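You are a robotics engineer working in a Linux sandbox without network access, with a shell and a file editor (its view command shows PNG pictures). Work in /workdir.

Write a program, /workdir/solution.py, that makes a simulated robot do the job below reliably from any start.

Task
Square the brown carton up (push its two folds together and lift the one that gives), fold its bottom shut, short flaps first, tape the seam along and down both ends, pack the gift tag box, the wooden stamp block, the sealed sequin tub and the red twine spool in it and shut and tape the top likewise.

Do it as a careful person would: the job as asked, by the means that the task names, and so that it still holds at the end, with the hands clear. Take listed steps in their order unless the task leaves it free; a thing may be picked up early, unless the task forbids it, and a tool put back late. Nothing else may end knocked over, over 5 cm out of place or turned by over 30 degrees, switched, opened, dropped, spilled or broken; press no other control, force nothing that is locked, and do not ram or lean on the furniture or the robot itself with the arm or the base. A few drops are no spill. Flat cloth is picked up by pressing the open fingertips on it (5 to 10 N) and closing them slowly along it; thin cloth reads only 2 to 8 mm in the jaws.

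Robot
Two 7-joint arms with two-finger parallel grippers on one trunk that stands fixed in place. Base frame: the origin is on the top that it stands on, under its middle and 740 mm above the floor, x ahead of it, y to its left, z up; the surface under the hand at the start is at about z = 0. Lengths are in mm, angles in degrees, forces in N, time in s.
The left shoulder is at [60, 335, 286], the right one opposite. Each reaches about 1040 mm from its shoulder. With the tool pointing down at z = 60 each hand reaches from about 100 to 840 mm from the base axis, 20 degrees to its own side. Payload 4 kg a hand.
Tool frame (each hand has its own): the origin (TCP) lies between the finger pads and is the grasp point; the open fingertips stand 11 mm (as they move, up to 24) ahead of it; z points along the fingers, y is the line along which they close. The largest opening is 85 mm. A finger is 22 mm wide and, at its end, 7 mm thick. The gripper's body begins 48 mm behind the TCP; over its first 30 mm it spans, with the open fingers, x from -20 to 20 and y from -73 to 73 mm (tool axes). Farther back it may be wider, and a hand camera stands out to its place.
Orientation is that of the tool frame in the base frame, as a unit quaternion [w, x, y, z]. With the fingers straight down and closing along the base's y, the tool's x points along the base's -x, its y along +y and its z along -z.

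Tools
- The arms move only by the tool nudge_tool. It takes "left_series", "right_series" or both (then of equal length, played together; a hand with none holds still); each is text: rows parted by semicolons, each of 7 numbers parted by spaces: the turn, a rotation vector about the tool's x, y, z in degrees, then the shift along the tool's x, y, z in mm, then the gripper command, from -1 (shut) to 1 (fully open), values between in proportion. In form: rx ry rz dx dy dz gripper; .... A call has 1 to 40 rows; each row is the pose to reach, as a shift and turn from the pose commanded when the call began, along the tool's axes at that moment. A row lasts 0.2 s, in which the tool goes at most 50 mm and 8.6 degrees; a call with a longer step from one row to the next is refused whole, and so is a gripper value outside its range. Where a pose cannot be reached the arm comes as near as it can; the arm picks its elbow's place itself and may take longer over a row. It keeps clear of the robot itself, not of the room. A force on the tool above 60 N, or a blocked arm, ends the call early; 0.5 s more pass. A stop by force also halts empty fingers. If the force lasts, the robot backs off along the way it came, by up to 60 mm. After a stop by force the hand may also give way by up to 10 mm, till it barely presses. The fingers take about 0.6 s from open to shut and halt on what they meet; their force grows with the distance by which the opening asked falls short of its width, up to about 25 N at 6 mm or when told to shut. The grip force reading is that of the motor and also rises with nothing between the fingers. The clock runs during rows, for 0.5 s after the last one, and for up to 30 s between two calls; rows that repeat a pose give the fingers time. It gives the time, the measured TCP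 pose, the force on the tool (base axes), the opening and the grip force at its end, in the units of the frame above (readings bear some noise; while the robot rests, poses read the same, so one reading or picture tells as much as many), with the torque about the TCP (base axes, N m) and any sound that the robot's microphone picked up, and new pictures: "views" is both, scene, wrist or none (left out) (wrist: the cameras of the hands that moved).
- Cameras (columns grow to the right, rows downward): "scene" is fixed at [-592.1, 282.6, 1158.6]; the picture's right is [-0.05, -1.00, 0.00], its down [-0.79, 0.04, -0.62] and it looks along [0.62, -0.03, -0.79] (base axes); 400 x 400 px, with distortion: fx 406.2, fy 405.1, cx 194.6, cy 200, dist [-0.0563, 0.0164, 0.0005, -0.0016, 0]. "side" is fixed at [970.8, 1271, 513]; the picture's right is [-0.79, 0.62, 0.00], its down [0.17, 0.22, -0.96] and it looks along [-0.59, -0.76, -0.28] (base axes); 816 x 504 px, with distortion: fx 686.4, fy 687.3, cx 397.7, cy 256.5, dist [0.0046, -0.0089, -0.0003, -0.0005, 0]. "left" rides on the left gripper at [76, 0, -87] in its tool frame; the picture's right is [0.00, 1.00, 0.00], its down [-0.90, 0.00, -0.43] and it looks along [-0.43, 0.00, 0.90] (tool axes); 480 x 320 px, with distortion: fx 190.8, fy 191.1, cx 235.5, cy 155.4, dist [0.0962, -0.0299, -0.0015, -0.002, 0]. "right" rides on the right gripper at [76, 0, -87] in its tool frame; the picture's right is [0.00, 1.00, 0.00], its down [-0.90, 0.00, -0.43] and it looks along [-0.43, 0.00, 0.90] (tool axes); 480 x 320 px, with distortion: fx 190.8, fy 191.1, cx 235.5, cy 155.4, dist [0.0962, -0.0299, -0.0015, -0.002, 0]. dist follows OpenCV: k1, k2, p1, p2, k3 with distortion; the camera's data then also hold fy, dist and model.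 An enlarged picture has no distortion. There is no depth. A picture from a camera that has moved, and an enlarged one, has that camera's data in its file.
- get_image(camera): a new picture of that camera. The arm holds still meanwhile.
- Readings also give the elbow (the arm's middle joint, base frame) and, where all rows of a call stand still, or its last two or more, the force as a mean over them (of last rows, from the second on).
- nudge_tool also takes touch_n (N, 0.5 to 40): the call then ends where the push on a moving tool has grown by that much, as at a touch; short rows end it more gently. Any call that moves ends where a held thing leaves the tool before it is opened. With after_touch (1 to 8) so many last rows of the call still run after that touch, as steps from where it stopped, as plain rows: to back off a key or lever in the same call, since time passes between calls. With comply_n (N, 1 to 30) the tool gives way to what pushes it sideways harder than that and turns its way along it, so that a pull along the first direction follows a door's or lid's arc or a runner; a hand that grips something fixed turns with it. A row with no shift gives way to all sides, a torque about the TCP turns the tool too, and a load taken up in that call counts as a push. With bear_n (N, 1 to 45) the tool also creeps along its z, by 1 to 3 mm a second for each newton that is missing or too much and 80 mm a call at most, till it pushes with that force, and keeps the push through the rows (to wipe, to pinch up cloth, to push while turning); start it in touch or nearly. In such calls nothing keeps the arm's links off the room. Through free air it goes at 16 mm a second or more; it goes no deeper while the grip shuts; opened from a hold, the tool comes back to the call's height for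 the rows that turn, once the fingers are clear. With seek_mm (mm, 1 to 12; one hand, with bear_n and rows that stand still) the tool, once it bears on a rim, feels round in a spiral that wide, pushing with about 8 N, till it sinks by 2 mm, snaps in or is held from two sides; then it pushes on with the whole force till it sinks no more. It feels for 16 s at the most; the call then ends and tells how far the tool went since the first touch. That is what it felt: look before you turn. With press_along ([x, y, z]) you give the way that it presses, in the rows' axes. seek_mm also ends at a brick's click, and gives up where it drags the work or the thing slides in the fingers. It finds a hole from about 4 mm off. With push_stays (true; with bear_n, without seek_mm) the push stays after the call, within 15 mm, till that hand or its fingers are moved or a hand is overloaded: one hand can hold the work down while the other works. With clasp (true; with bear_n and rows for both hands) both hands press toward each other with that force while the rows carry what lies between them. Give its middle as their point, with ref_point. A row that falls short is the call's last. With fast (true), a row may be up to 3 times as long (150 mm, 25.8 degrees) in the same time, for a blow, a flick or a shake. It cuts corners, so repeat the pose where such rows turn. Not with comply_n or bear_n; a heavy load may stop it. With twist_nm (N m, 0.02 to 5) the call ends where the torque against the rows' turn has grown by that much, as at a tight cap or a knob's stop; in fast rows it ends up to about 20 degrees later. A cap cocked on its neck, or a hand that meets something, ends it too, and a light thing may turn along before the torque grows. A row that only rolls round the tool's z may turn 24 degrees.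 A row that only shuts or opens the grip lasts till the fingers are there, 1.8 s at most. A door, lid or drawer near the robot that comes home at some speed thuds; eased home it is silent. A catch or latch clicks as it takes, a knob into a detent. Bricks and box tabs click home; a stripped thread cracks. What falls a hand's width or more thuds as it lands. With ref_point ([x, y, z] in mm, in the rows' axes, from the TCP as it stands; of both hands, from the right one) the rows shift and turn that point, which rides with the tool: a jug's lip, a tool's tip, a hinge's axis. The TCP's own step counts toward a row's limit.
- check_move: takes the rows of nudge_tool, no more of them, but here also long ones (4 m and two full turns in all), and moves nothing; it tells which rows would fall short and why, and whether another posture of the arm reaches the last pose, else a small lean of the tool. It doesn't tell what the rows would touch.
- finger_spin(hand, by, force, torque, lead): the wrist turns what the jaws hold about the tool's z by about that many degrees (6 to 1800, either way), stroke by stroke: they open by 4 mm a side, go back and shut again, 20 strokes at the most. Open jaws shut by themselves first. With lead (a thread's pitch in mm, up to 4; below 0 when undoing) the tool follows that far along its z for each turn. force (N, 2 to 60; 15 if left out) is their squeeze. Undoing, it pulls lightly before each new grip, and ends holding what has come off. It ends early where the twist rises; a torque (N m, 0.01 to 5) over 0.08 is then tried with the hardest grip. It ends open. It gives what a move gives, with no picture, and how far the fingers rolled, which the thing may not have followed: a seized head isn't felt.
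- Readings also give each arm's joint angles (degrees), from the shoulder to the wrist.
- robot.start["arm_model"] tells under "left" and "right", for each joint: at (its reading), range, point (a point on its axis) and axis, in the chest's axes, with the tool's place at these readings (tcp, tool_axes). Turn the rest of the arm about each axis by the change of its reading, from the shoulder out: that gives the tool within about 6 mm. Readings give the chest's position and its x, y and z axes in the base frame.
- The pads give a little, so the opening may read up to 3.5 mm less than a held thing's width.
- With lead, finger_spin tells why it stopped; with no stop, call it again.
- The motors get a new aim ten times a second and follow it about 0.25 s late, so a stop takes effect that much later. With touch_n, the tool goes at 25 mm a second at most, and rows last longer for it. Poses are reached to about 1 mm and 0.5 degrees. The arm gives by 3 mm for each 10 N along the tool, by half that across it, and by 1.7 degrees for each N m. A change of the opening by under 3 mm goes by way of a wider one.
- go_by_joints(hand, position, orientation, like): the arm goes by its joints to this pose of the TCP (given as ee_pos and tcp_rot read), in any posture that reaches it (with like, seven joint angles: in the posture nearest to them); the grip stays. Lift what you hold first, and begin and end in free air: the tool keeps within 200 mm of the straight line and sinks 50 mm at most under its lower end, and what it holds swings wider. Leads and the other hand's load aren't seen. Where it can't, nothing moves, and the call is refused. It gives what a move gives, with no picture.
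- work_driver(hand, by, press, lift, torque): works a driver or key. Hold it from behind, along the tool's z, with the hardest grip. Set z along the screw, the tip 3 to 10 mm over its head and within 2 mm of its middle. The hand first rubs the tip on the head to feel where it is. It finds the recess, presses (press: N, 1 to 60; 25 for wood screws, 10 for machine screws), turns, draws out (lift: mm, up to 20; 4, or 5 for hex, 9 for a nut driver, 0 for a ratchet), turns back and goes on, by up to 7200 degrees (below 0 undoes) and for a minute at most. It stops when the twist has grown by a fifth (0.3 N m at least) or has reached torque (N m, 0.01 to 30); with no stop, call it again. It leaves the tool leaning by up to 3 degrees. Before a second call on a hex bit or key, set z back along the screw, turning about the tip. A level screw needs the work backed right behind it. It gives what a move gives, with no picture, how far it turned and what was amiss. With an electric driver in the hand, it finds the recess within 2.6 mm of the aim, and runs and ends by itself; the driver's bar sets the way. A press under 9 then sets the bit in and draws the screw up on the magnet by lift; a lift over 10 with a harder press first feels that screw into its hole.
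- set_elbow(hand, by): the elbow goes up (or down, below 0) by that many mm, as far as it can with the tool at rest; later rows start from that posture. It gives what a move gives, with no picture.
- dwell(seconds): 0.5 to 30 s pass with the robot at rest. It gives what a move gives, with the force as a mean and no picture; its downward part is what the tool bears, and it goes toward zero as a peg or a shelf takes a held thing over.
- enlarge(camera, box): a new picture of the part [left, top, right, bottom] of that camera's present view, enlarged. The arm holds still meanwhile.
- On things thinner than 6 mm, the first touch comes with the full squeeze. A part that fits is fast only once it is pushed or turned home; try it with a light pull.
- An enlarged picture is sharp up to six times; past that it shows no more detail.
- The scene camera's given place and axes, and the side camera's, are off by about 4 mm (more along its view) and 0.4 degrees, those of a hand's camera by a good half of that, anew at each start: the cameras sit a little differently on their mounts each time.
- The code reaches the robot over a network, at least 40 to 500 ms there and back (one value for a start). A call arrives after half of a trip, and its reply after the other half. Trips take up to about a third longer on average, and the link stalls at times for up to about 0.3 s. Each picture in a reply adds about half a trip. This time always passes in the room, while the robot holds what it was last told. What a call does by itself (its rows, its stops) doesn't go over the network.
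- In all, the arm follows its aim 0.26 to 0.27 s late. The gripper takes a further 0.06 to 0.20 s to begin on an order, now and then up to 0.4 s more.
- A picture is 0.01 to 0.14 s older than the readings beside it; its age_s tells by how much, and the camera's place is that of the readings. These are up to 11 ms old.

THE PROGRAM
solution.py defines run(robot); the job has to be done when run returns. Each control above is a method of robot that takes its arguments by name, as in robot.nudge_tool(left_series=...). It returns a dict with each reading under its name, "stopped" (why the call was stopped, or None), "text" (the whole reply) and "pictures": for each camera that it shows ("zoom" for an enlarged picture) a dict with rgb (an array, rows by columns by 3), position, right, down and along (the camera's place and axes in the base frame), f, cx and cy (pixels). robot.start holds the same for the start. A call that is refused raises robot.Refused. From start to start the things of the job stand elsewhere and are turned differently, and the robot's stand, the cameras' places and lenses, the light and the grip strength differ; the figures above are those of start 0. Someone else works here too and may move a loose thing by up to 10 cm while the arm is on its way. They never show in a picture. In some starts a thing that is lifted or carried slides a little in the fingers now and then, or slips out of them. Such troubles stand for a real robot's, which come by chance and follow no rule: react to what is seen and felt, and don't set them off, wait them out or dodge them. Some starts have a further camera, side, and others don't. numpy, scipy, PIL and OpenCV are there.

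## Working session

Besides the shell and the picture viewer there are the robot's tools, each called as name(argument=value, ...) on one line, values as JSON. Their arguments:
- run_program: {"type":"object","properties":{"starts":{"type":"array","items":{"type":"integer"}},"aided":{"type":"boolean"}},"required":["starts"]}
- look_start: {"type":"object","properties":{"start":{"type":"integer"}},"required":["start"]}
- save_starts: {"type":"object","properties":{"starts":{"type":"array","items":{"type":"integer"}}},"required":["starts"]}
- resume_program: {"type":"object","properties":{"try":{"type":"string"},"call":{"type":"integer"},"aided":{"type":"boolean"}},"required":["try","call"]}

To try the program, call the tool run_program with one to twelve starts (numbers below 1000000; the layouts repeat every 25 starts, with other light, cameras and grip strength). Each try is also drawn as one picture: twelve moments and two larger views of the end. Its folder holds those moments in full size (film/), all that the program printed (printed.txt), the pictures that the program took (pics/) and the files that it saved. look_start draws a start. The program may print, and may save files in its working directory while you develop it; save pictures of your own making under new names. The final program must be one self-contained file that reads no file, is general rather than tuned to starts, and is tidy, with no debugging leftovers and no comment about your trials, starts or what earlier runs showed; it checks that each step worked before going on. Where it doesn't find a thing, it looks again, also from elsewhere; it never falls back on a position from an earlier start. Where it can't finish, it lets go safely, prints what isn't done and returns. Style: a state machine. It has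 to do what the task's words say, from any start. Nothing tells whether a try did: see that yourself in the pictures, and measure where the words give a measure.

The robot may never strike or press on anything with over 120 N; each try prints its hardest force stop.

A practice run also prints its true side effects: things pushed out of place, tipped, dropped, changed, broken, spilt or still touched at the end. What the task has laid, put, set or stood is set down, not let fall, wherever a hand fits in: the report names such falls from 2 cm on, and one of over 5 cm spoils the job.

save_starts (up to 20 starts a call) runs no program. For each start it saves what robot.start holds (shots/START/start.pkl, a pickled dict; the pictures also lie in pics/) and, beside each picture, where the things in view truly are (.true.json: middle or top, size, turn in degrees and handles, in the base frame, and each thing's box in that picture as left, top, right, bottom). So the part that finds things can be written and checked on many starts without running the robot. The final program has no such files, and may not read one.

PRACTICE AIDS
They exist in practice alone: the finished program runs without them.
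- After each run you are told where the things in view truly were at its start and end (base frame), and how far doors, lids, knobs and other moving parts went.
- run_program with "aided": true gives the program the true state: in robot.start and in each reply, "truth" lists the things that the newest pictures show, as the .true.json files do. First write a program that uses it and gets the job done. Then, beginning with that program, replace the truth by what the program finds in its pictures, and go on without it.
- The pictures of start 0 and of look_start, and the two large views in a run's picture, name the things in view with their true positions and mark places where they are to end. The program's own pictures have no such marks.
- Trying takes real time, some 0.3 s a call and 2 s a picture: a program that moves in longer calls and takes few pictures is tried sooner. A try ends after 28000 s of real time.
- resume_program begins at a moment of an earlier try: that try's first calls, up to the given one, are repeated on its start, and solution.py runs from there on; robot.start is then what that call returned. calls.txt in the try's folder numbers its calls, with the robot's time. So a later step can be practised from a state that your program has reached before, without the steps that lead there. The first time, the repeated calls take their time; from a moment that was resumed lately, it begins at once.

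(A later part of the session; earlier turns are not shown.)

```bash
cd /workdir && sed -n 470,920p src/g_job.py
```

```text
                    hand.load = None
                self.back_off(hand)
            except Trouble as trouble:
                print(f'giving up: {trouble}')
        steps_left = [text for step, text in STEPS.items() if step not in self.done]
        print('Not done:', '; '.join(steps_left))

    def finish(self):
        self.rest(self.left)
        self.rest(self.right)
        print('The carton is packed, shut and taped.')

    # ------------------------------------------------------------------ states: getting ready

    def survey(self):
        """Finds the bench, then the leaflet, the flat carton and the tray on it."""
        left, feet = self.left, vec(self.left.chain.base, self.right.chain.base)
        self.furnish()
        self.rise(left, max(0, 380 - left.pose[0][2]))
        if not self.bench:
            views = self.views_of(feet[0] + vec(360, 90, 0), 530, left, 100)
            self.bench = self.look('bench', views, lambda sight: find_bench(sight, feet)).spot
            self.furnish()
        middle = self.bench.moved(np.mean(BENCH[0]), np.mean(BENCH[1]))
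        views = self.views_of(middle.at(y=90), 520, left, middle.yaw + 90) + self.views_round((-640, -400))
        seen = {}

        def find(sight):
            for name, finder in (('leaflet', find_leaflet), ('carton', find_sleeve)):
                seen[name] = seen.get(name) or finder(sight, middle, 330)
            return all(seen.values())

        self.look('leaflet and the carton', views, find)
        self.leaflet, self.carton = seen['leaflet'].spot, seen['carton'].spot
        self.leaflet_goal = leaflet_place(self.leaflet)
        self.furnish()
        return 'review'

    def shift_leaflet(self):
        """Pinches the leaflet's board and slides it to where it leaves room for the work."""
        rig, leaflet, goal = self.rig, self.leaflet, self.leaflet_goal
        choices = [[(grip[0] - grip[1][:, 2] * 48, grip[1], 44), grip, end, shifted(end, end[1][:, 2] * -48)]
                   for grip, end in zip(leaflet_grips(leaflet), leaflet_grips(goal))]
        options = [(hand, rig.best(hand, choices, least=4, ignoring=('leaflet', 'other arm')))
                   for hand in (self.right, self.left)]
        hand, number = next((option for option in options if option[1] is not None), (None, None))
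        if hand is None:
            raise NoWay('no hand can take hold of the leaflet')
        _, grip, end, away = choices[number]
        self.reach(hand, choices[number], ignoring=('leaflet',))
        if rig.go(hand, grip, touch_n=3):
            raise Trouble('the fingers land on the leaflet')
        rig.grip(hand, SHUT)
        print('board', hand.width, hand.force)
        rig.go(hand, end, mm=6, deg=2)
        print('board', hand.width, hand.force)
        rig.grip(hand, 44)
        rig.go(hand, away, mm=15)
        self.leaflet = goal
        self.furnish()
        self.look_at_leaflet()
        return 'review'

    def seek_gun(self):
        views = self.views_round(self.bench.local(self.fallen.centre)[:2] if self.fallen else (BENCH[0][0], 0))
        if self.fallen:
            views = self.views_of(self.fallen.centre, 390) + views
        self.gun = self.look('tape gun', views, lambda sight: find_gun(sight, share=.5)).spot
        self.furnish()
        return 'review'

    def clear_tray(self):
        """Slides the tray out of the way of the work, until it is seen to be."""
        tray = self.look_at_tray(ITEMS)
        self.tray_home = self.tray_home or tray
        goal = self.floor.parking(tray, self.carton)
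        if goal.near(tray, 25, 8):
            return 'place_flat'
        self.slide_tray(goal)
        return 'clear_tray'

    def place_flat(self):
        """Slides the flat carton to where there is room to open it, until it is seen to be there."""
        flat = self.look_at_sleeve((0, 30, 55, 80) if self.opened > 8 else (0,))
        if self.leaflet_in_way():
            return 'shift_leaflet'
        goal = self.floor.flat_place()
        if self.opened > 8 or flat.near(goal, 18, 4) and apart(flat.outline(*FLAT), self.floor.leaflet) > 5:
            return 'square_up'
        way = self.floor.way(FLAT, flat, goal, [self.tray.outline(*TRAY)])
        points = (-60, 0), (-160, 0), (20, 0), (70, 0), (0, -70), (0, 70), (70, -70), (-160, -70), (-160, 70)
        self.drag((self.right, self.left), way, [(x, y, 8) for x, y in points])
        return 'place_flat'

    # ------------------------------------------------------------------ states: the carton

    def square_up(self):
        """Pushes the folds together, lifts the one that gives and folds the carton past square, as it springs back."""
        rig, left, right, flat = self.rig, self.left, self.right, self.carton
        slide = np.clip(flat.local(STATION.at(x=55))[0], -135, 0)
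        ajar = self.opened * (self.opened > 8)
        route = [(ajar, 0, 0), (40, 0, 0), (58, 20, .2 * slide), (90, 38, .4 * slide), (FOLD_PAST, FOLD_PAST - 88, slide)]
        if ajar:
            route[1:] = [(ajar + 24, 3, 0), *[stage for stage in route if stage[0] > ajar + 34]]
        lowering = [fold_poses(flat, 116, tipped, slide)[0] for tipped in sweep(34, 1, 3)]
        start = fold_poses(flat, *route[0])
        over = [shifted(pose, flat.x * side * 14 + UP * 130) for pose, side in zip(start, (1, -1))]
        end = lowering[-1], shifted(fold_poses(flat, 116, 36, slide)[1], flat.x * -50)
        self.reach_both(dict(zip((left, right), zip(over, *[fold_poses(flat, *stage) for stage in route], end))))
        self.feel_bench(left, shifted(start[0], flat.x * 14))
        if ajar:
            rig.go(right, shifted(start[1], flat.x * -14), mm=15)
        else:
            self.feel_bench(right, shifted(start[1], flat.x * -14))
        rig.go(left, shifted(left.pose, flat.x * -14), mm=6)
        if not rig.go(right, shifted(right.pose, flat.x * 40), touch_n=2 if ajar else 6):
            raise Trouble('the fingertips do not meet the fold')
        flat, self.opened = flat.moved(x=BITE), 45

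        def follow(*corners):
            stages = np.concatenate([np.linspace(a, b, int(np.abs(np.subtract(b, a)).max() / 4) + 2)[1:]
                                     for a, b in zip(corners, corners[1:])])
            rig.move(dict(zip((left, right), zip(*[fold_poses(flat, *stage, BITE) for stage in stages]))))

        if not ajar:
            low = right.pose
            rig.go(right, *[low] * 10, shifted(low, UP * 54), mm=3, bear_n=33, press_along=(flat.x @ low[1]).tolist())
            follow((22, 0, 0), route[1])
            if -right.force @ flat.x > 24:
                raise Trouble('the fold did not give')
            del route[0]
        self.carton = flat.moved(x=slide / 2)
        follow(*route)
        if -right.force @ flat.x < 3:
            raise Trouble('the carton has slipped from between the hands')
        rig.wait(6)
        follow(route[-1], (116, 36, slide))
        lowering = [shifted(pose, flat.x * BITE) for pose in lowering]
        rig.move({left: lowering, right: steps(right.pose, shifted(right.pose, flat.x * -50), len(lowering))})
        rig.go(left, shifted(left.pose, flat.x * 25 + UP * 15), shifted(left.pose, flat.x * 60 + UP * 180), mm=25)
        self.carton = flat.moved(x=slide)
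        return 'check_square'

    def check_square(self):
        self.rig.scenery['carton'] = carton_solids(self.carton, 'tube')
        sleeve = self.look_at_sleeve((88, 60))
        print('opened', self.opened)
        if self.opened < 66:
            return 'square_up'
        self.carton, self.stance = sleeve.moved(x=-SHORT_WALL / 2 * cos(self.opened)), 'tube'
        self.done.append('square')
        self.furnish()
        return 'roll'

    def roll(self):
        """Turns the carton on by a quarter turn about its length."""
        stances = list(STANCES)
        after = stances[stances.index(self.stance) + 1]
        former, self.former = (self.stance, (90,) * 4 if self.stance == 'bottom up' else (0,) * 4), (after, (0,) * 4)
        self.carry_carton(after)
        self.stance, self.flaps, self.former = after, (0,) * 4, former
        self.furnish()
        return 'review'

    def centre_carton(self):
        self.carry_carton(self.stance)
        self.furnish()
        return 'review'

    def splay_long(self):
        """Bends the long flaps outward a little, so that the short ones pass between them."""
        carton, middle = self.carton, STANCES[self.stance][0]
        for hand, side, angle in zip((self.left, self.right), (1, -1), self.flaps[2:]):
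            choices = [edge_poses(carton, middle, side, x * side, leaning(heading(carton.yaw + lean), 12 * side,
                                                                         camera=heading(carton.yaw + camera)), angle, -12)
                       for x, lean, camera in itertools.product((30, 60), (0, 60), (90, -90))]
            above, *poses = self.rig.choose(hand, [[shifted(poses[0], UP * 40), *poses] for poses in choices],
                                            ignoring=('carton', 'other arm'), enough=12)
            self.reach(hand, [above, *poses], ignoring=('carton',))
            self.draw_flap(hand, poses)
            self.rise(hand, 50)
        self.look_at_carton()
        return 'fold_short'

    def fold_short(self):
        """Folds both short flaps in at once, so that the carton stays where it is."""
        rig, hands = self.rig, (self.left, self.right)
        carton, middle, last = self.carton, STANCES[self.stance][0], SHORT_FLAP_PAST[self.stance]
        paths = {}
        for hand, side in zip(hands, (1, -1)):
            choices = [short_flap_poses(carton, middle, side, spin, last) for spin in (0, 45, -45, 90, -90)]
            choices = [[shifted(poses[0], UP * 70), *poses] for poses in choices]
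            paths[hand] = rig.choose(hand, choices, ignoring=('carton', 'other arm'))
        self.reach_both(paths, ('carton',))
        jammed = rig.move(paths, mm=20, touch_n=12)
        if not jammed:
            rig.wait(7)
            self.flaps = (81, 81, *self.flaps[2:])
        rig.move({hand: [shifted(hand.pose, UP * 50 + carton.x * side * 15), shifted(hand.pose, UP * 120 + carton.x * side * 90)]
                  for hand, side in zip(hands, (1, -1))}, mm=20)
        if jammed:
            self.look_at_carton()
        return 'splay_long' if jammed else 'review'

    def fold_long(self):
        """The left hand holds the short flaps down till the right has folded a long flap over them; then the other."""
        rig, left, right = self.rig, self.left, self.right
        carton, middle, back = self.carton, STANCES[self.stance][0], self.flaps[3]
        standing = back < 35
        choices = []
        for x, lean, camera in itertools.product((-55, -75), (-115, -150), (-90, 90)):
            orientation = leaning(heading(carton.yaw + lean), 16, camera=heading(carton.yaw + camera))
            edge = edge_poses(carton, middle, -1, x, orientation, back, 42) if standing else []
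            over = long_flap_poses(carton, middle, -1, x, orientation, 55 if standing else 35, 68)
            choices.append([shifted([*edge, *over][0], UP * 40), *edge, *over])
        poses = rig.choose(right, choices, ignoring=('carton', 'other arm'), enough=12)
        if standing:
            above, astride = astride_pose(carton, middle, 105), astride_pose(carton, middle, -10)
            posture, _ = rig.pair({left: [above, astride, astride], right: [*poses[:2], poses[-1]]}, ('carton',))
            self.reach(left, [above, astride], ignoring=('carton',), like=posture)
            rig.go(left, astride_pose(carton, middle, 45))
            rig.go(left, astride, mm=10)
            poses = rig.choose(right, choices, ignoring=('carton',), enough=12)
            rig.travel(right, poses, ignoring=('carton', 'other hand'))
            self.draw_flap(right, poses[1:-4])
        else:
            self.reach(right, poses, ignoring=('carton',))
        rig.go(right, *poses[-4 if standing else 1:], mm=6)
        self.flaps = (*self.flaps[:3], 53)
        if standing:
            self.rise(left, 115)
        x = carton.local(right.pose[0] + right.pose[1][:, 2] * tip_reach(SHUT))[0]
        rig.go(right, *long_flap_poses(carton, middle, -1, x, right.pose[1], 70, 92))
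        self.press(right, -UP, 12, 2)
        front = long_flap_poses(carton, middle, 1, -5, leaning(carton.x, 25), min(self.flaps[2], 45) - 26, 92)
        rig.travel(left, [shifted(front[0], UP * 55), *front], ignoring=('carton', 'other hand'))
        rig.go(left, *front, mm=20)
        self.flaps = 81, 81, 53, 53
        self.press(left, -UP, 8, 2)
        rig.wait(5)
        rig.move({hand: [shifted(hand.pose, UP * 30 + carton.y * side * 25),
                         shifted(hand.pose, UP * 100 + (carton.x * 50 + carton.y * 25) * side)]
                  for hand, side in ((left, 1), (right, -1))}, mm=20)
        return 'review'

    # ------------------------------------------------------------------ states: taping

    def stroke_tilt(self):
        """How far back the tape gun has to tilt for the left arm to run it over the carton, or None if it cannot."""
        strokes = [stroke_poses(self.carton, STANCES[self.stance][0] + LID, tilt) for tilt in range(9)]
        return self.rig.best(self.left, strokes, enough=9, least=0, ignoring=('carton', 'other arm'), like=STROKE_POSTURES,
                             shape=np.r_[hand_balls(HANDLE), GUN_IN_HAND])

    def take_gun(self):
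        """The left hand takes the tape gun up; the right one brings it over if it lies too far off."""
        if self.stroke_tilt() is None:
            return 'centre_carton'
        if not self.within_reach(self.left, self.gun):
            return 'bring_gun'
        self.look_at_gun(self.left)
        self.lift_gun(self.left)
        return 'hold_seam'

    def bring_gun(self):
        others = [STATION.outline((-170, 170), (-130, 150)), self.tray.outline(*TRAY)]
        self.look_at_gun(self.right)
        self.lift_gun(self.right)
        if not self.within_reach(self.left, self.gun_rest):
            self.gun_rest = self.floor.nearest_free(GUN, HANDOVER, others)
        self.lay_gun(self.right, self.gun_rest)
        return 'take_gun'

    def hold_seam(self):
        """The left hand brings the gun to the carton, and the right one presses both long flaps down."""
        rig, hand = self.rig, self.right
        carton, lid = self.look_at_carton(), STANCES[self.stance][0] + LID
        self.tilt = self.stroke_tilt()
        if self.tilt is None:
            return 'put_gun_down'
        stroke = stroke_poses(carton, lid, self.tilt)
        print('tilt', self.tilt)
        self.reach(self.left, stroke, ignoring=('carton',), like=STROKE_POSTURES)
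        choices = [[seam_pose(carton, lid + 100, OPEN), seam_pose(carton, lid, 30),
                    *[aside_pose(carton, lid + height, lean, turn) for height in (25, 0)]]
                   for lean, turn in ((25, 0), (25, 30), (25, 60), (20, 45), (20, 70))]
        later = [self.left.chain.swept(self.left.chain.through(self.left.q, stroke[:-1]), self.left.shape())]
        poses = rig.choose(hand, choices, enough=10, ignoring=('carton', 'other arm'), later=later)
        self.aside = poses[-1]
        rig.travel(hand, poses, ignoring=('carton', 'other arm'), later=later)
        rig.go(hand, seam_pose(carton, lid + 55, OPEN))
        rig.go(hand, *[seam_pose(carton, lid + height, opening)
                       for height, opening in zip(np.linspace(50, -4, 12), np.linspace(OPEN, 34, 12))])
        self.hold_down(hand, 24)
        return 'tape'

    def tape(self):
        """Runs the gun up one end wall, along the seam and down the other end wall, and cuts the tape."""
        rig, left, right, carton = self.rig, self.left, self.right, self.carton
        lid = STANCES[self.stance][0] + LID
        wall, top = HALF_LENGTH + ROLLER_RADIUS, lid + ROLLER_RADIUS

        def roller(*points, **options):
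            return rig.go(left, *[roller_pose(carton, *point, self.tilt) for point in points], **options)

        rig.heard.clear()
        roller((-wall - 14, lid - TAIL, -30))
        if not roller((-wall + 16, lid - TAIL, -30), touch_n=3):
            raise Trouble('the roller does not meet the carton')
        near = (left.pose[0] - roller_pose(carton, 0, lid - TAIL, -30, self.tilt)[0]) @ carton.x
        touch = near
        near += self.press(left, carton.x, 8, .8)
        print('wall', touch, near)
        roller((near, lid - 5, -30), (near, top, -26), (near + 9, top, -22), mm=5, deg=2)
        top -= self.press(left, -UP, 10, 3.5)
        roller((-65, top, -10), mm=5, deg=2)
        print('top', top - lid, rig.heard)
        if 'rip' not in rig.heard:
            raise Trouble('the tape does not take')

        rig.go(right, shifted(right.measured, UP * 25), shifted(self.aside[:2], UP * 25))
        rig.grip(right, SHUT)
        rig.go(right, shifted(self.aside, UP * -6), mm=8)
        self.hold_down(right, 24)

        far = near + 2 * wall - 6
        roller((0, top, 0), mm=8, deg=3)
        rig.elbow_to(left, STROKE_ELBOW)
        roller((50, top, 10), (far - 14, top, 40), mm=8, deg=3)
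        roller((far - 3, top, 45), (far, lid, 48), (far - 3, lid - 8, 48), mm=4, deg=3)
        far -= 3
        far -= self.press(left, -carton.x, 9, .9)
        print('far', far, rig.heard)
        roller((far, lid - TAIL, 48), mm=5)
        roller((far + 3, lid - TAIL, 32), deg=3)
        roller((far + 45, lid - 35, 35), (far + 70, lid + 50, 35), mm=20)
        print(rig.heard)
        rig.go(right, shifted(right.pose, UP * 25), shifted(right.pose, UP * 80 - carton.x * 70))
        self.flaps, self.strokes = (81, 81, 90, 90), self.strokes + 1
        return 'put_gun_down'

    def put_gun_down(self):
        self.lay_gun(self.left if self.left.load is GUN_IN_HAND else self.right, self.gun_rest)
        return 'check_tape' if self.strokes else 'review'

    def check_tape(self):
        """Looks at each end of the carton: the tape has to lie along the seam and down the end wall."""
        carton, lid = self.look_at_carton(), STANCES[self.stance][0] + LID
        sound = min(self.flaps[2:]) > 75
        for hand, side in ((self.left, 1), (self.right, -1)):
            corner = carton.at(side * HALF_LENGTH, 0, lid)
            seam = carton.place([(side * x, 0, lid + 2) for x in range(0, 105, 8)])
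            tail = carton.place([(side * (HALF_LENGTH + 2), 0, lid - down) for down in range(8, 37, 4)])
            poses = [view_from(corner, distance, carton.yaw + 90 - side * turn, lean)
                     for lean, turn, distance in itertools.product((30, 20), (90, 65, 115), (250, 200))]
            sight = self.look('end of the carton', [(hand, corner, poses)], lambda sight: sight)
            print('taped', side, [taped(sight, points, carton.y * 48) for points in (seam, tail)])
            sound = sound and all(taped(sight, points, carton.y * 48) for points in (seam, tail))
        if not sound:
            print(f'check_tape: the tape is not seen all along the {SHUTTING[self.stance]} seam and down its ends')
        if sound or self.strokes > 2 and min(self.flaps[2:]) > 75:
            self.done.append(SHUTTING[self.stance])
            self.strokes = 0
        return 'review'

    # ------------------------------------------------------------------ states: packing and tidying

    def pick(self):
        """Takes the next thing up from the tray."""
        rig, hand, item = self.rig, self.left, self.to_pack()[0]
        guess = self.items.get(item.name) or self.fallen or self.tray
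        views = self.views_of(guess.at(z=item.size[2]), 260, hand) + self.views_round(self.bench.local(guess.centre)[:2])
        spot = self.items[item.name] = self.look(item.name, views, lambda sight: find_item(sight, item, guess, 200)).spot
        self.furnish()
        opening, names = item.size[1] + 16, tuple(self.items)
        others = [solid for name in ('carton', *names) if name != item.name for solid in rig.scenery[name]]
        facing = bearing(packing_poses(self.carton, item)[0][1][:, 0])
        sides = sorted(spot.yaw + np.arange(0, 360, item.symmetry or 30), key=lambda side: abs(wrap(side - facing)))
        grips = [(*item.grip(Spot(spot.centre, side), TRAY_FLOOR), opening) for side in sides]
        grips.sort(key=lambda grip: -min(8, hand_room(grip, opening, others)) // 2)
        above, grip = rig.choose(hand, [[shifted(grip, UP * 110), grip] for grip in grips], ignoring=names, enough=12)
        self.reach(hand, [above, grip], ignoring=names)
        seen = find_item(rig.sight(hand), item, spot)
        if not seen or not seen.spot.near(spot, 8):
            return 'pick'
        grip = shifted(grip, (seen.spot.centre - spot.centre) * .7)
        rig.go(hand, shifted(grip, UP * 55))
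        if rig.go(hand, grip, touch_n=6) and hand.pose[0][2] > grip[0][2] + 7:
            raise Trouble(f'the fingers land on something beside the {item.name}')
        rig.grip(hand, SHUT)
        print('width', hand.width)
        if abs(hand.width - item.size[1]) > 6:
            raise Trouble(f'the {item.name} is not in the fingers')
        hand.load, self.fallen = item.in_hand(), None
        del self.items[item.name]
        self.furnish()
        rig.go(hand, above[:2], mm=25)
        return 'stow'

    def stow(self):
        """Sets the thing that the left hand holds down in the carton."""
        rig, hand, item = self.rig, self.left, self.to_pack()[0]
        over, inside, near, down = packing_poses(self.carton, item)
        self.reach(hand, [over, inside, near, down], ignoring=('carton',), shape=hand_balls(item.size[1]))
        if rig.go(hand, inside, near, touch_n=6):
            rig.go(hand, over, mm=25)
            self.look_at_carton()
            return 'stow'
        touched = rig.go(hand, shifted(down, UP * -14), touch_n=4)
        print('set', touched, hand.measured[0][2] - down[0][2])
        if not touched or abs(hand.width - item.size[1]) > 6:
            raise Trouble(f'the {item.name} does not come to stand')
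        hand.load = None
        rig.grip(hand, item.size[1] + 12)
        rig.go(hand, shifted(hand.pose, UP * 45), inside, over, mm=25)
        self.done.append(item.name)
        return 'review'

    def return_gun(self):
        """The right hand takes the tape gun home if it is not there."""
        if not self.gun.near(self.gun_home, 30, 15):
            by_left = all(self.within_reach(self.left, spot) for spot in (self.gun, self.gun_home))
            hand = self.left if by_left else self.right
            self.look_at_gun(hand)
            self.lift_gun(hand)
            self.lay_gun(hand, self.gun_home)
        return 'make_way'

    def make_way(self):
        """Slides the finished carton off the tray's own place, until it is seen to be."""
        carton, tray = self.look_at_carton(), self.tray.outline(*TRAY)
        goal = self.floor.nearest_free(STANDING, carton, [hull(np.r_[tray, self.tray_home.outline(*TRAY)])])
        if goal.near(carton, 8, 8):
            return 'return_tray'
        way = self.floor.way(STANDING, carton, goal, [tray, *self.floor.posts])
        self.drag((self.left, self.right), way, [(x, 0, 2 * LID + 3) for x in (0, 40, -40)])
        return 'make_way'

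    def return_tray(self):
        if self.look_at_tray([]).near(self.tray_home, 15, 8):
            self.done.append('tidy')
            return 'finish'
        self.slide_tray(self.tray_home)
        return 'return_tray'


def run(robot):
    Job(robot).run()
```

```bash
cd /workdir && cat dev/overlay.py && cat dev/build.py && cat dev/off.py dev/vis.py dev/ed.py && cat dev/sum.sh && ls dev && ls | head -50 && ls runs 2>/dev/null | tail -30
```

```text
# ================================================================ development overlay
import pickle, os, time
from PIL import Image
np.set_printoptions(precision=1, suppress=True, linewidth=170)
DEV = dict(n=0, truth={}, shots=0, job=None, t=0, fresh={})
import builtins
def print(*a, loud=False, **k):
    if _mock() or loud or (a and isinstance(a[0], str) and not a[0].startswith(('#', '==', ' ')) and ': ' in a[0]): builtins.print(*a)
    if not _mock():
        with open('log.txt', 'a') as f: builtins.print(*a, file=f)
def uv(p): return vec((p[0]+p[1])/2**.5,(p[0]-p[1])/2**.5,p[2])
def _note(r):
    if r.get('truth'): DEV['fresh']={t['name']:t for t in r['truth']}; DEV['truth'].update(DEV['fresh'])
_call = Rig.call
def call(self, control, **k):
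    DEV['n'] += 1
    r = _call(self, control, **k); _note(r); DEV['t'] = r.get('t', DEV['t'])
    if control == 'get_image' and not _mock():
        h = getattr(self, k['camera']); j = DEV['job']
        pickle.dump(dict(kind=DEV['entered'][-1], view=r['pictures'][h.name], truth=DEV['fresh'], all=DEV['truth'], hand=h.name, pose=h.measured, width=h.width, slips=list(h.eye.slips),
                         args={k: _code(v) for k, v in vars(j).items() if k not in ('rig', 'left', 'right')}), open('w%03d_%s.pkl' % (DEV['n'], DEV['entered'][-1]), 'wb'))
    if control in ('nudge_tool', 'go_by_joints', 'dwell', 'set_elbow') and VERBOSE:
        extra = ' | '.join(l for l in r['text'].split('\n') if l and not l.startswith(('t:', 'left_', 'right_', 'chest', 'pictures', 'left joints', 'right joints', 'hardest', 'stops so')))
        extra = extra.replace('the force on the tool changed by as much as was asked', 'touch').split('; the commanded')[0] + (' heard' + extra.split('heard')[1] if 'heard' in extra and '; the commanded' in extra else '')
        for h in (self.left, self.right):
            if h.name + '_series' in k or k.get('hand') == h.name or control == 'dwell':
                print('#%d t%.0f %s %s' % (DEV['n'], DEV['t'], control[0], h.name[0]), uv(h.measured[0]), 'F', uv(h.force), 'w%.0f' % h.width, np.round(h.q).astype(int), 'oF %s' % uv(o.force) if norm((o := self.left if h is self.right else self.right).force) > 2.5 and o.name + '_series' not in k else '', extra[:200]); extra = ''
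    return r
Rig.call = call
def _code(v):
    if isinstance(v, Spot): return ('spot', v.centre.tolist(), v.yaw)
    if isinstance(v, dict): return {k: _code(x) for k, x in v.items()}
    return v
def _decode(v):
    if isinstance(v, tuple) and v and isinstance(v[0], str) and v[0] == 'spot': return Spot(v[1], v[2])
    if isinstance(v, dict): return {k: _decode(x) for k, x in v.items()}
    return v
def brief():
    out = []
    for n, t in sorted(DEV['fresh'].items()):
        if 'now' in t:
            if abs(t['now']) > 1.5 and 'back wall' not in n and 'right wall' not in n: out.append('%s=%g' % (n.replace('brown carton ', '').replace(' flap', '').replace('bottom', 'B').replace('top', 'T'), t['now']))
        elif n == 'brown carton': out.append('carton %s yaw %d tilt %d' % (np.round(uv(t['centre'])).astype(int).tolist(), t['yaw'], t['tilt']))
    print('    truth:', ', '.join(out))
def snap(name, P=None, size=520, cam=None):
    job = DEV['job']; rig = job.rig
    if _mock(): return
    cams = DEV['cams']; cam = cam if cam in cams else 'side' if 'side' in cams else 'scene'; c = cams[cam]
    P = STATION.at(z=130) if P is None else P
    d = P - c['position']; z = d @ c['along']; u = vec(c['cx'] + c['f'] * (d @ c['right']) / z, c['cy'] + c['f'] * (d @ c['down']) / z)
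    H, W = {'scene': (400, 400), 'side': (504, 816)}[cam]; r = min(size / 2 * c['f'] / z, H / 2); a = W / H
    u = np.clip(u, [r * a, r], [W - r * a, H - r])
    p = rig.call('enlarge', camera=cam, box=[int(x) for x in (u[0] - r * a, u[1] - r, u[0] + r * a, u[1] + r)])['pictures']['zoom']
    Image.fromarray(p['rgb']).save('s%03d_%s.png' % (DEV['n'], name)); brief()
_enter = Job.enter
def enter(self, state):
    DEV['job'] = self
    memory = dict(state=state, n=DEV['n'], truth=DEV['truth'], job={k: _code(v) for k, v in vars(self).items() if k not in ('rig', 'left', 'right', 'floor')},
                  slips={h.name: h.eye.slips for h in (self.left, self.right)}, hands={h.name: (h.pose, h.opening, h.load, h.weight) for h in (self.left, self.right)})
    if not _mock(): pickle.dump(memory, open('mem%03d_%s.pkl' % (DEV['n'], state), 'wb'))
    print('== %s at call %d, t %.0f cpu %.0f' % (state, DEV['n'], DEV['t'], time.process_time()))
    DEV['rss'] = __import__('resource').getrusage(0).ru_maxrss // 1000
    DEV['entered'] = DEV.get('entered', []) + [state]
    if STOP and DEV['entered'].count(STOP[0]) >= STOP[1]:
        snap('end')
        return None
    if not _mock() and DEV['truth'] and state in ('tape', 'put_gun_down', 'stow') and self.left.load is not None:
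        self.rig.call('get_image', camera='left'); h = self.left
        for n, t in DEV['fresh'].items():
            if 'gun' in n and 'handles' in t: print('    in hand', (vec(*t['handles'][0]) - h.measured[0]) @ h.measured[1], (vec(*t['centre']) - h.measured[0]) @ h.measured[1])
            elif state == 'stow' and n == self.to_pack()[0].name: print('    in hand', (vec(*t['centre']) - h.measured[0]) @ h.measured[1], t['tilt'])
    if state == 'recover':
        DEV['troubles'] = DEV.get('troubles', 0) + 1; snap('trouble')
        if DEV['troubles'] >= TRIES: return None
    return _enter(self, state)
Job.enter = enter
def _spot(name, turn=0):
    t = DEV['truth'][name]; return Spot(t['centre'], t['yaw'] + turn)
def _mock(): return DEV.get('mock', False)
def _diff(a, name, turn=0, period=360):
    if name not in DEV['fresh']: return ''
    t = DEV['truth'][name]; b = Spot(t['handles'][0], t['yaw']) if 'gun' in name or 'dispenser' in name else _spot(name, turn)
    return 'err %s' % np.r_[b.local(a.centre)[:2], wrap(a.yaw - b.yaw, period or 1)]
_look = Worker.look
def look(self, what, views, find):
    n = DEV['n']; found = r = _look(self, what, views, find); stance = None
    if isinstance(r, tuple): r, stance = r
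    if isinstance(r, Match) and not _mock():
        e = ''
        if stance and 'brown carton' in DEV['fresh']:
            t = DEV['truth']['brown carton']; s = Spot(t['centre'], r.spot.yaw + wrap(t['yaw'] - r.spot.yaw, 180))
            s = s.moved(-75 * cos(DEV['truth'].get('brown carton left wall', {}).get('now', 90)), {'bottom up': -77, 'upright': 77}.get(stance, 0))
            e = 'err %s' % np.r_[s.local(r.spot.centre)[:2], wrap(r.spot.yaw - s.yaw)]
        elif what == 'carton': e = _diff(r.spot, 'brown carton', 180)
        elif what == 'tray': e = _diff(r.spot, 'order tray', 0, 180)
        elif what == 'leaflet': e = _diff(r.spot, 'carton leaflet', 180)
        elif what == 'tape gun': e = ''.join(_diff(r.spot, n) for n in DEV['fresh'] if 'gun' in n or 'dispenser' in n)
        elif what in DEV['fresh']: e = _diff(r.spot, what, 0, next(i for i in ITEMS if i.name == what).symmetry)
        print('    seen', what, stance or '', uv(r.spot.centre)[:2], 'yaw %.1f' % r.spot.yaw, r.shape if len(r.shape) else '', 'share %.2f n %d' % (r.share, r.count), e)
        if what == 'carton': brief()
    return found
Worker.look = look
def run(robot):
    DEV['mock'] = type(robot).__name__ == 'Mock'
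    if RESUME:
        start, memory = pickle.loads(bytes.fromhex(RESUME)); robot.start.setdefault('arm_model', start['arm_model'])
        DEV['cams'] = start['pictures']
    else:
        DEV['cams'] = robot.start['pictures']
        if not _mock(): pickle.dump(dict(arm_model=robot.start['arm_model'], pictures={k: {a: b for a, b in c.items() if a != 'rgb'} for k, c in robot.start['pictures'].items()}), open('start.pkl', 'wb'))
    _note(robot.start); job = DEV['job'] = Job(robot); state = 'survey'
    if RESUME:
        vars(job).update(_decode(memory['job'])); DEV['n'] = memory['n']; DEV['truth'] = memory['truth']; state = STATE or memory['state']
        for h in (job.left, job.right):
            h.pose, h.opening, h.load, h.weight = memory['hands'][h.name]; h.read(robot.start)
            if h.weight: h.load = GUN_IN_HAND
            h.eye.slips = memory.get('slips', {}).get(h.name, h.eye.slips)
        job.leaflet_goal = job.leaflet_goal or job.leaflet
        if job.gun_rest and job.gun_rest.near(job.gun_home, 1): job.gun_rest = job.gun_home
        if job.stance != 'flat' and 'square' not in job.done: job.done.insert(0, 'square')
        job.furnish()
    if 'SETUP' in globals(): state = SETUP(job) or state
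    job.run(state)
    print('== over at call %d, t %.0f' % (DEV['n'], DEV['t']), DEV['entered'][-1], 'MB', DEV['rss'], 'cpu %.0f' % time.process_time(), loud=True)
#!/usr/bin/env python3
"""build.py [final] [truth] [quiet] [tries=N] [stop=state[:n]] [from=RUN:CALL] [extra=file]"""
import sys, glob, pickle, os, py_compile
os.chdir('/workdir'); A = dict((a.split('=') + [True])[:2] for a in sys.argv[1:])
text = ''.join(open(f).read() for f in sorted(glob.glob('src/[a-z]_*.py')))
if 'final' not in A:
    resume = ''
    if 'from' in A:
        run, call = A['from'].split(':'); d = glob.glob('runs/%s*' % run)[0]; m = sorted(glob.glob('%s/mem%03d_*.pkl' % (d, int(call))), key=os.path.getmtime)[-1]
        n = d.split('start')[1]; st = [f for f in sorted(glob.glob('runs/*_start%s/start.pkl' % n))][-1]
        resume = pickle.dumps((pickle.load(open(st, 'rb')), pickle.load(open(m, 'rb')))).hex(); print(m)
    stop = (A['stop'].split(':') + [1])[:2] if 'stop' in A else None
    if stop: stop[1] = int(stop[1])
    text += '\nSTATE = %r' % A.get('state')
    text += '\nTRUTH, VERBOSE, TRIES, STOP = %r, %r, %d, %r\nRESUME = %r\n' % ('truth' in A, 'quiet' not in A, int(A.get('tries', 99)), stop, resume) + open('dev/overlay.py').read()
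    if 'extra' in A: text += open(A['extra']).read()
open('solution.py', 'w').write(text); py_compile.compile('solution.py', doraise=True)
import sys, glob, json, pickle, time
for _f in sorted(glob.glob('/workdir/src/[a-z]_*.py')): exec(compile(open(_f).read(), _f, 'exec'))
np.set_printoptions(precision=1, suppress=True, linewidth=170)
def xy(u,v,z=0): return vec((u+v)/2**.5,(u-v)/2**.5,z)
def uv(p): return vec((p[0]+p[1])/2**.5,(p[0]-p[1])/2**.5,p[2])
def start(i): return pickle.load(open(f'/workdir/shots/{i}/start.pkl','rb'))
def things(i):
    T={}
    for f in glob.glob(f'/workdir/shots/{i}/pics/*.true.json'):
        for t in json.load(open(f))['things']: T[t['name']]=t
    return T
class Mock:
    class Refused(Exception): pass
    def __init__(s, i):
        s.start=start(i); s.start['truth']=list(things(i).values()); s.ch={n:Chain(s.start,n) for n in('left','right')}
        s.q={n:vec(*s.start[n+'_joint angles']) for n in s.ch}; s.w={n:85. for n in s.ch}; s.t=0; s.mock=True; s.calls=0
    def reply(s,**k):
        r=dict(t=s.t,stopped=None,text='',pictures={}); r.update(k); s.calls+=1
        for n in s.ch:
            p,R,P,A=s.ch[n].forward(s.q[n]); x,y,z,w=Rotation.from_matrix(R[0]).as_quat()
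            r.update({n+'_ee_pos':p[0].tolist(),n+'_tcp_rot':[w,x,y,z],n+'_contact_force':[0,0,0],n+'_ft_torque':[0,0,0],n+'_width':s.w[n],n+'_finger_force':0,n+'_joint angles':s.q[n].tolist()})
        return r
    def nudge_tool(s,**k):
        text=''
        for n in s.ch:
            if n+'_series' in k:
                p0,R0=[x[0] for x in s.ch[n].forward(s.q[n])[:2]]; rows=k[n+'_series'].split(';')
                for row in rows:
                    v=np.array(row.split(),float)
                    q,ok=s.ch[n].follow((p0+R0@v[3:6],R0@Rotation.from_rotvec(np.radians(v[:3])).as_matrix()),s.q[n],14); s.q[n]=q[0]; s.w[n]=(v[6]+1)*42.5
                    if not ok[0] or s.ch[n].slack(q)[0]<-3: text='short by 20 mm and 0 degrees '+n+str(np.round(q[0]))
        s.t+=.2*len(rows)+.7
        if text: print(text)
        return s.reply(text=text)
    def go_by_joints(s,hand,position,orientation,like=None):
        w,x,y,z=orientation; s.q[hand]=s.ch[hand].follow((vec(*position),Rotation.from_quat([x,y,z,w]).as_matrix()),vec(*like),12)[0][0]; s.t+=2
        return s.reply()
    def set_elbow(s,hand,by):
        ch=s.ch[hand]; p,R,P,A=ch.forward(s.q[hand]); pose=(p[0],R[0]); z=P[0,3,2]+by
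        for _ in range(60):
            _,_,P,A=ch.forward(s.q[hand]); J=np.c_[np.cross(A[0],pose[0]-P[0])/300,A[0]].T; n=np.linalg.svd(J)[2][-1]*2
            c=[ch.follow(pose,s.q[hand]+k*n,3)[0][0] for k in (1,-1,0)]; s.q[hand]=min(c,key=lambda q:abs(ch.forward(q)[2][0,3,2]-z)+1e3*(ch.slack(q)<0))
        return s.reply()
    def dwell(s,seconds): s.t+=seconds; return s.reply()
    def get_image(s,camera): return s.reply(pictures={camera:s.start['pictures'][camera]})
    def enlarge(s,camera,box): return s.reply(pictures={'zoom':s.start['pictures'][camera]})
def true_bench(T,i=0): return Spot((-58,460),90) if T['order tray']['centre'][1]<300 else Spot(xy(860,-260),45).moved(*{5:(-50,48),7:(-50,0),22:(-45,60)}.get(i%25,(0,0)))
def mock_rig(i):
    rig=Rig(Mock(i)); T=things(i); t=T['carton leaflet']
    rig.scenery={'room':room_solids(true_bench(T)),'leaflet':leaflet_solids(Spot(t['centre'],t['yaw']+180))}
    return rig
def why(rig,hand,poses,ignoring=(),shape=None,like=None,later=()):
    r=rig.rate(hand,poses,ignoring,shape,like,later)
    if not r: return 'none'
    q,room=max(r,key=lambda x:x[1]); q0=q; ch=hand.chain; obs=rig.obstacles(hand,('bench',*ignoring))+list(later); worst=(1e9,)
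    if shape is None: shape=hand.shape(max((p[2] for p in poses if len(p)>2),default=None))
    tr=track(poses)
    for k,p in enumerate(tr):
        q,_=ch.follow(p,q,5); G=ch.gaps(q,shape,obs)[:,0]; o,b=np.unravel_index(G.argmin(),G.shape)
        worst=min(worst,(G.min(),([x.name for x in obs]+['own'])[o]+' ball %d step %d/%d'%(b,k,len(tr))))
        j=np.minimum(q-ch.limits[:,0],ch.limits[:,1]-q)[0]*[1,1,1,4,1,1,1]; worst=min(worst,(j.min()*2.5,'joint %d step %d/%d'%(j.argmin()+1,k,len(tr))))
    return '%.0f %s %s'%(room,worst[1],np.round(q0).astype(int))
def load_mem(run,call):
    d=glob.glob('/workdir/runs/%s*'%run)[0]; m=pickle.load(open(sorted(glob.glob(d+'/mem%03d_*.pkl'%call))[-1],'rb')); i=int(d.split('start')[1])%25
    def dec(v):
        if isinstance(v,tuple) and v and isinstance(v[0],str) and v[0]=='spot': return Spot(v[1],v[2])
        if isinstance(v,dict): return {k:dec(x) for k,x in v.items()}
        return v
    job=Job(Mock(i)); vars(job).update(dec(m['job'])); job.furnish(); return job,m
def setq(job,l=None,r=None):
    for h,q in ((job.left,l),(job.right,r)):
        if q is not None: job.rig.robot.q[h.name]=vec(*q)
    job.rig.call('dwell',seconds=1)
    for h in (job.left,job.right): h.pose=h.measured
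def nearest(job,h,n=4):
    obs=job.rig.obstacles(h); G=h.chain.gaps(h.q,h.shape(),obs)[:,0]
    return sorted((round(g.min()),([o.name for o in obs]+['own'])[k],int(g.argmin())) for k,g in enumerate(G))[:n]
def lastq(run,call):
    q={}
    for l in open(glob.glob('/workdir/runs/%s/log.txt'%run)[0]):
        m=re.match(r'#(\d+) t\d+ . ([lr]) .* w\d+ \[([^\]]*)\]',l)
        if m and int(m[1])<=call: q[m[2]]=vec(*map(float,m[3].split()))
    return q.get('l'),q.get('r')
exec(open('/workdir/dev/off.py').read())
from PIL import Image, ImageDraw
def views(kind, pat='0[4-9]*'):
    out=[]
    for f in sorted(glob.glob('/workdir/runs/%s/v*_%s.pkl'%(pat,kind))):
        v=pickle.load(open(f,'rb')); v['file']=f; v['tag']=f.split('/')[-2].replace('_start','s')+':'+f.split('/')[-1][1:4]
        v['args']={k:(Spot(x[1],x[2]) if isinstance(x,tuple) and x[0]=='spot' else x) for k,x in v['args'].items()}; out.append(v)
    return out
def sheet(ims,tags=None,cols=4,scale=1,out='/workdir/dev/m.png'):
    ims=[Image.fromarray(np.uint8(np.clip(i,0,255))).convert('RGB') for i in ims]
    if scale!=1: ims=[i.resize((int(i.width*scale),int(i.height*scale)),Image.LANCZOS) for i in ims]
    w=max(i.width for i in ims); h=max(i.height for i in ims); W=Image.new('RGB',(w*min(cols,len(ims)),h*-(-len(ims)//cols)))
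    for k,i in enumerate(ims):
        W.paste(i,(k%cols*w,k//cols*h))
        if tags: d=ImageDraw.Draw(W); d.rectangle((k%cols*w,k//cols*h,k%cols*w+6*len(tags[k])+4,k//cols*h+12),fill='black'); d.text((k%cols*w+2,k//cols*h),tags[k],fill='yellow')
    W.save(out)
import warnings; warnings.simplefilter('ignore')
def sp(t,turn=0): return Spot(t['centre'],t['yaw']+turn)
def draw(s,parts,spot,im=None,c=(0,0,255)):
    im=np.ascontiguousarray(np.clip(s.rgb*170,0,255).astype(np.uint8)) if im is None else im
    if spot is not None:
        o=Outline(s,parts,spot,4)
        for x,y in np.round(s.pixels(o.points(parts,spot))).astype(int):
            if 0<=x<im.shape[1] and 0<=y<im.shape[0]: im[y,x:x+2]=c
    return im
def err(a,b,period=360): return np.r_[b.local(a.centre)[:2],wrap(a.yaw-b.yaw,period)]
def report(name,R):
    ok=[r for r in R if r[1] is not None]; E=np.array([r[2] for r in ok])
    print(name,'found %d/%d'%(len(ok),len(R)),'mean',np.median(E,0),'p90',np.percentile(abs(E),90,axis=0),'max',abs(E).max(0),'share p10/50',np.percentile([r[1].share*100 for r in ok],[10,50]).round(),'doubt p90',np.percentile([r[1].doubt[:3] for r in ok],90,axis=0))
    print('   missing',[r[0] for r in R if r[1] is None][:14]); print('   off',[(r[0],r[2].round().astype(int).tolist(),round(r[1].share,2)) for r in ok if abs(r[2][:2]).max()>7 or abs(r[2][2])>5][:10])
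rng=np.random.default_rng(0)
def jitter(s,mm,deg): return s.moved(*rng.uniform(-mm,mm,2)*.7,rng.uniform(-deg,deg))
CAM=np.array([(0,1,0),(-cos(25.5),0,-sin(25.5)),(-sin(25.5),0,cos(25.5))]).T
def eye_sight(view):
    s=Sight(view); R=s.axes@CAM.T; return Eye().sight(view,(s.position-R@HAND_CAMERA,R),85)
def true_carton(v):
    t=v['all']['brown carton']; guess=v['args']['guess']; s=Spot(t['centre'], guess.yaw + wrap(t['yaw'] - guess.yaw, 180))
    return s.moved(-75*cos(v['all'].get('brown carton left wall', {}).get('now', 90)), {'bottom up': -77, 'upright': 77}.get(v['args']['stance'], 0))
def flaps(v):
    w='bottom' if v['args']['stance'] in('bottom up',) else 'top'
    return [v['all'].get('brown carton %s %s flap'%(n,w),{}).get('now',0) for n in ('left','right','front','back')]
def wviews(pat,kind='*'):
    out=[]
    for f in sorted(glob.glob('/workdir/runs/%s/w*_%s.pkl'%(pat,kind))):
        v=pickle.load(open(f,'rb')); v['file']=f; v['tag']=f.split('/')[-2].replace('_start','s')+':'+f.split('/')[-1][1:4]
        def dec(x): return Spot(x[1],x[2]) if isinstance(x,tuple) and x and isinstance(x[0],str) and x[0]=='spot' else {k:dec(y) for k,y in x.items()} if isinstance(x,dict) else x
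        v['args']=dec(v['args']); e=Eye(); e.slips=list(v['slips']); v['s']=e.sight(v['view'],v['pose'],v['width']); out.append(v)
    return out
def true_gun(v): t=v['all']['teal tape gun']; return Spot(t['handles'][0],t['yaw'])
class Ed:
    def __init__(s,f): s.f='/workdir/'+f; s.s=open(s.f).read()
    def rep(s,a,b,n=1):
        assert s.s.count(a)==n or (n==0 and a in s.s),(a,s.s.count(a)); s.s=s.s.replace(a,b); return s
    def cut(s,a,b,new):
        i=s.s.index(a); j=s.s.index(b,i) if b else len(s.s); s.s=s.s[:i]+new+s.s[j:]; return s
    def __enter__(s): return s
    def __exit__(s,t,*a):
        if t is None: open(s.f,'w').write(s.s)
#!/bin/bash
# sum.sh run : the log without moves
for r in "$@"; do grep -v '^#' /workdir/runs/$r/log.txt | grep -v 'truth:' | sed 's/  */ /g; s/\[ /[/g; s/ \]/]/g; s/ at call /@/; s/, t [0-9]* cpu [0-9]*//; s/^ seen//; s/share //; s/== review@[0-9]*//; s/'"'"'rip'"'"', /r/g' | tr '\n' ' ' | sed 's/== /\n/g' | cut -c1-${W:-330}; echo; done
build.py
dr.sh
dry.py
e1.py
e2.py
e3.py
ed.py
geo.py
gp.py
guns.pkl
hex.py
hex_start.py
jumps.py
layouts.py
lib.py
lib0.py
lib1.py
lib2.py
log.sh
m.png
m2.png
mk.sh
mock.py
mont.py
off.py
overlay.py
park.py
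plan.py
sum.sh
t.py
t2.py
tab.py
vis.py
x1.py
x2.py
x3.py
x4.py
x5.py
x6.py
__pycache__
dev
pics
runs
shots
solution.py
src
start0
067_start105
067_start106
067_start111
067_start113
068_start111
069_start111
070_start100
070_start101
070_start102
070_start103
070_start107
070_start108
070_start109
070_start110
070_start112
070_start113
070_start122
070_start123
071_start101
071_start108
071_start113
071_start114
071_start115
071_start116
071_start117
071_start118
071_start119
071_start120
071_start121
071_start122
```

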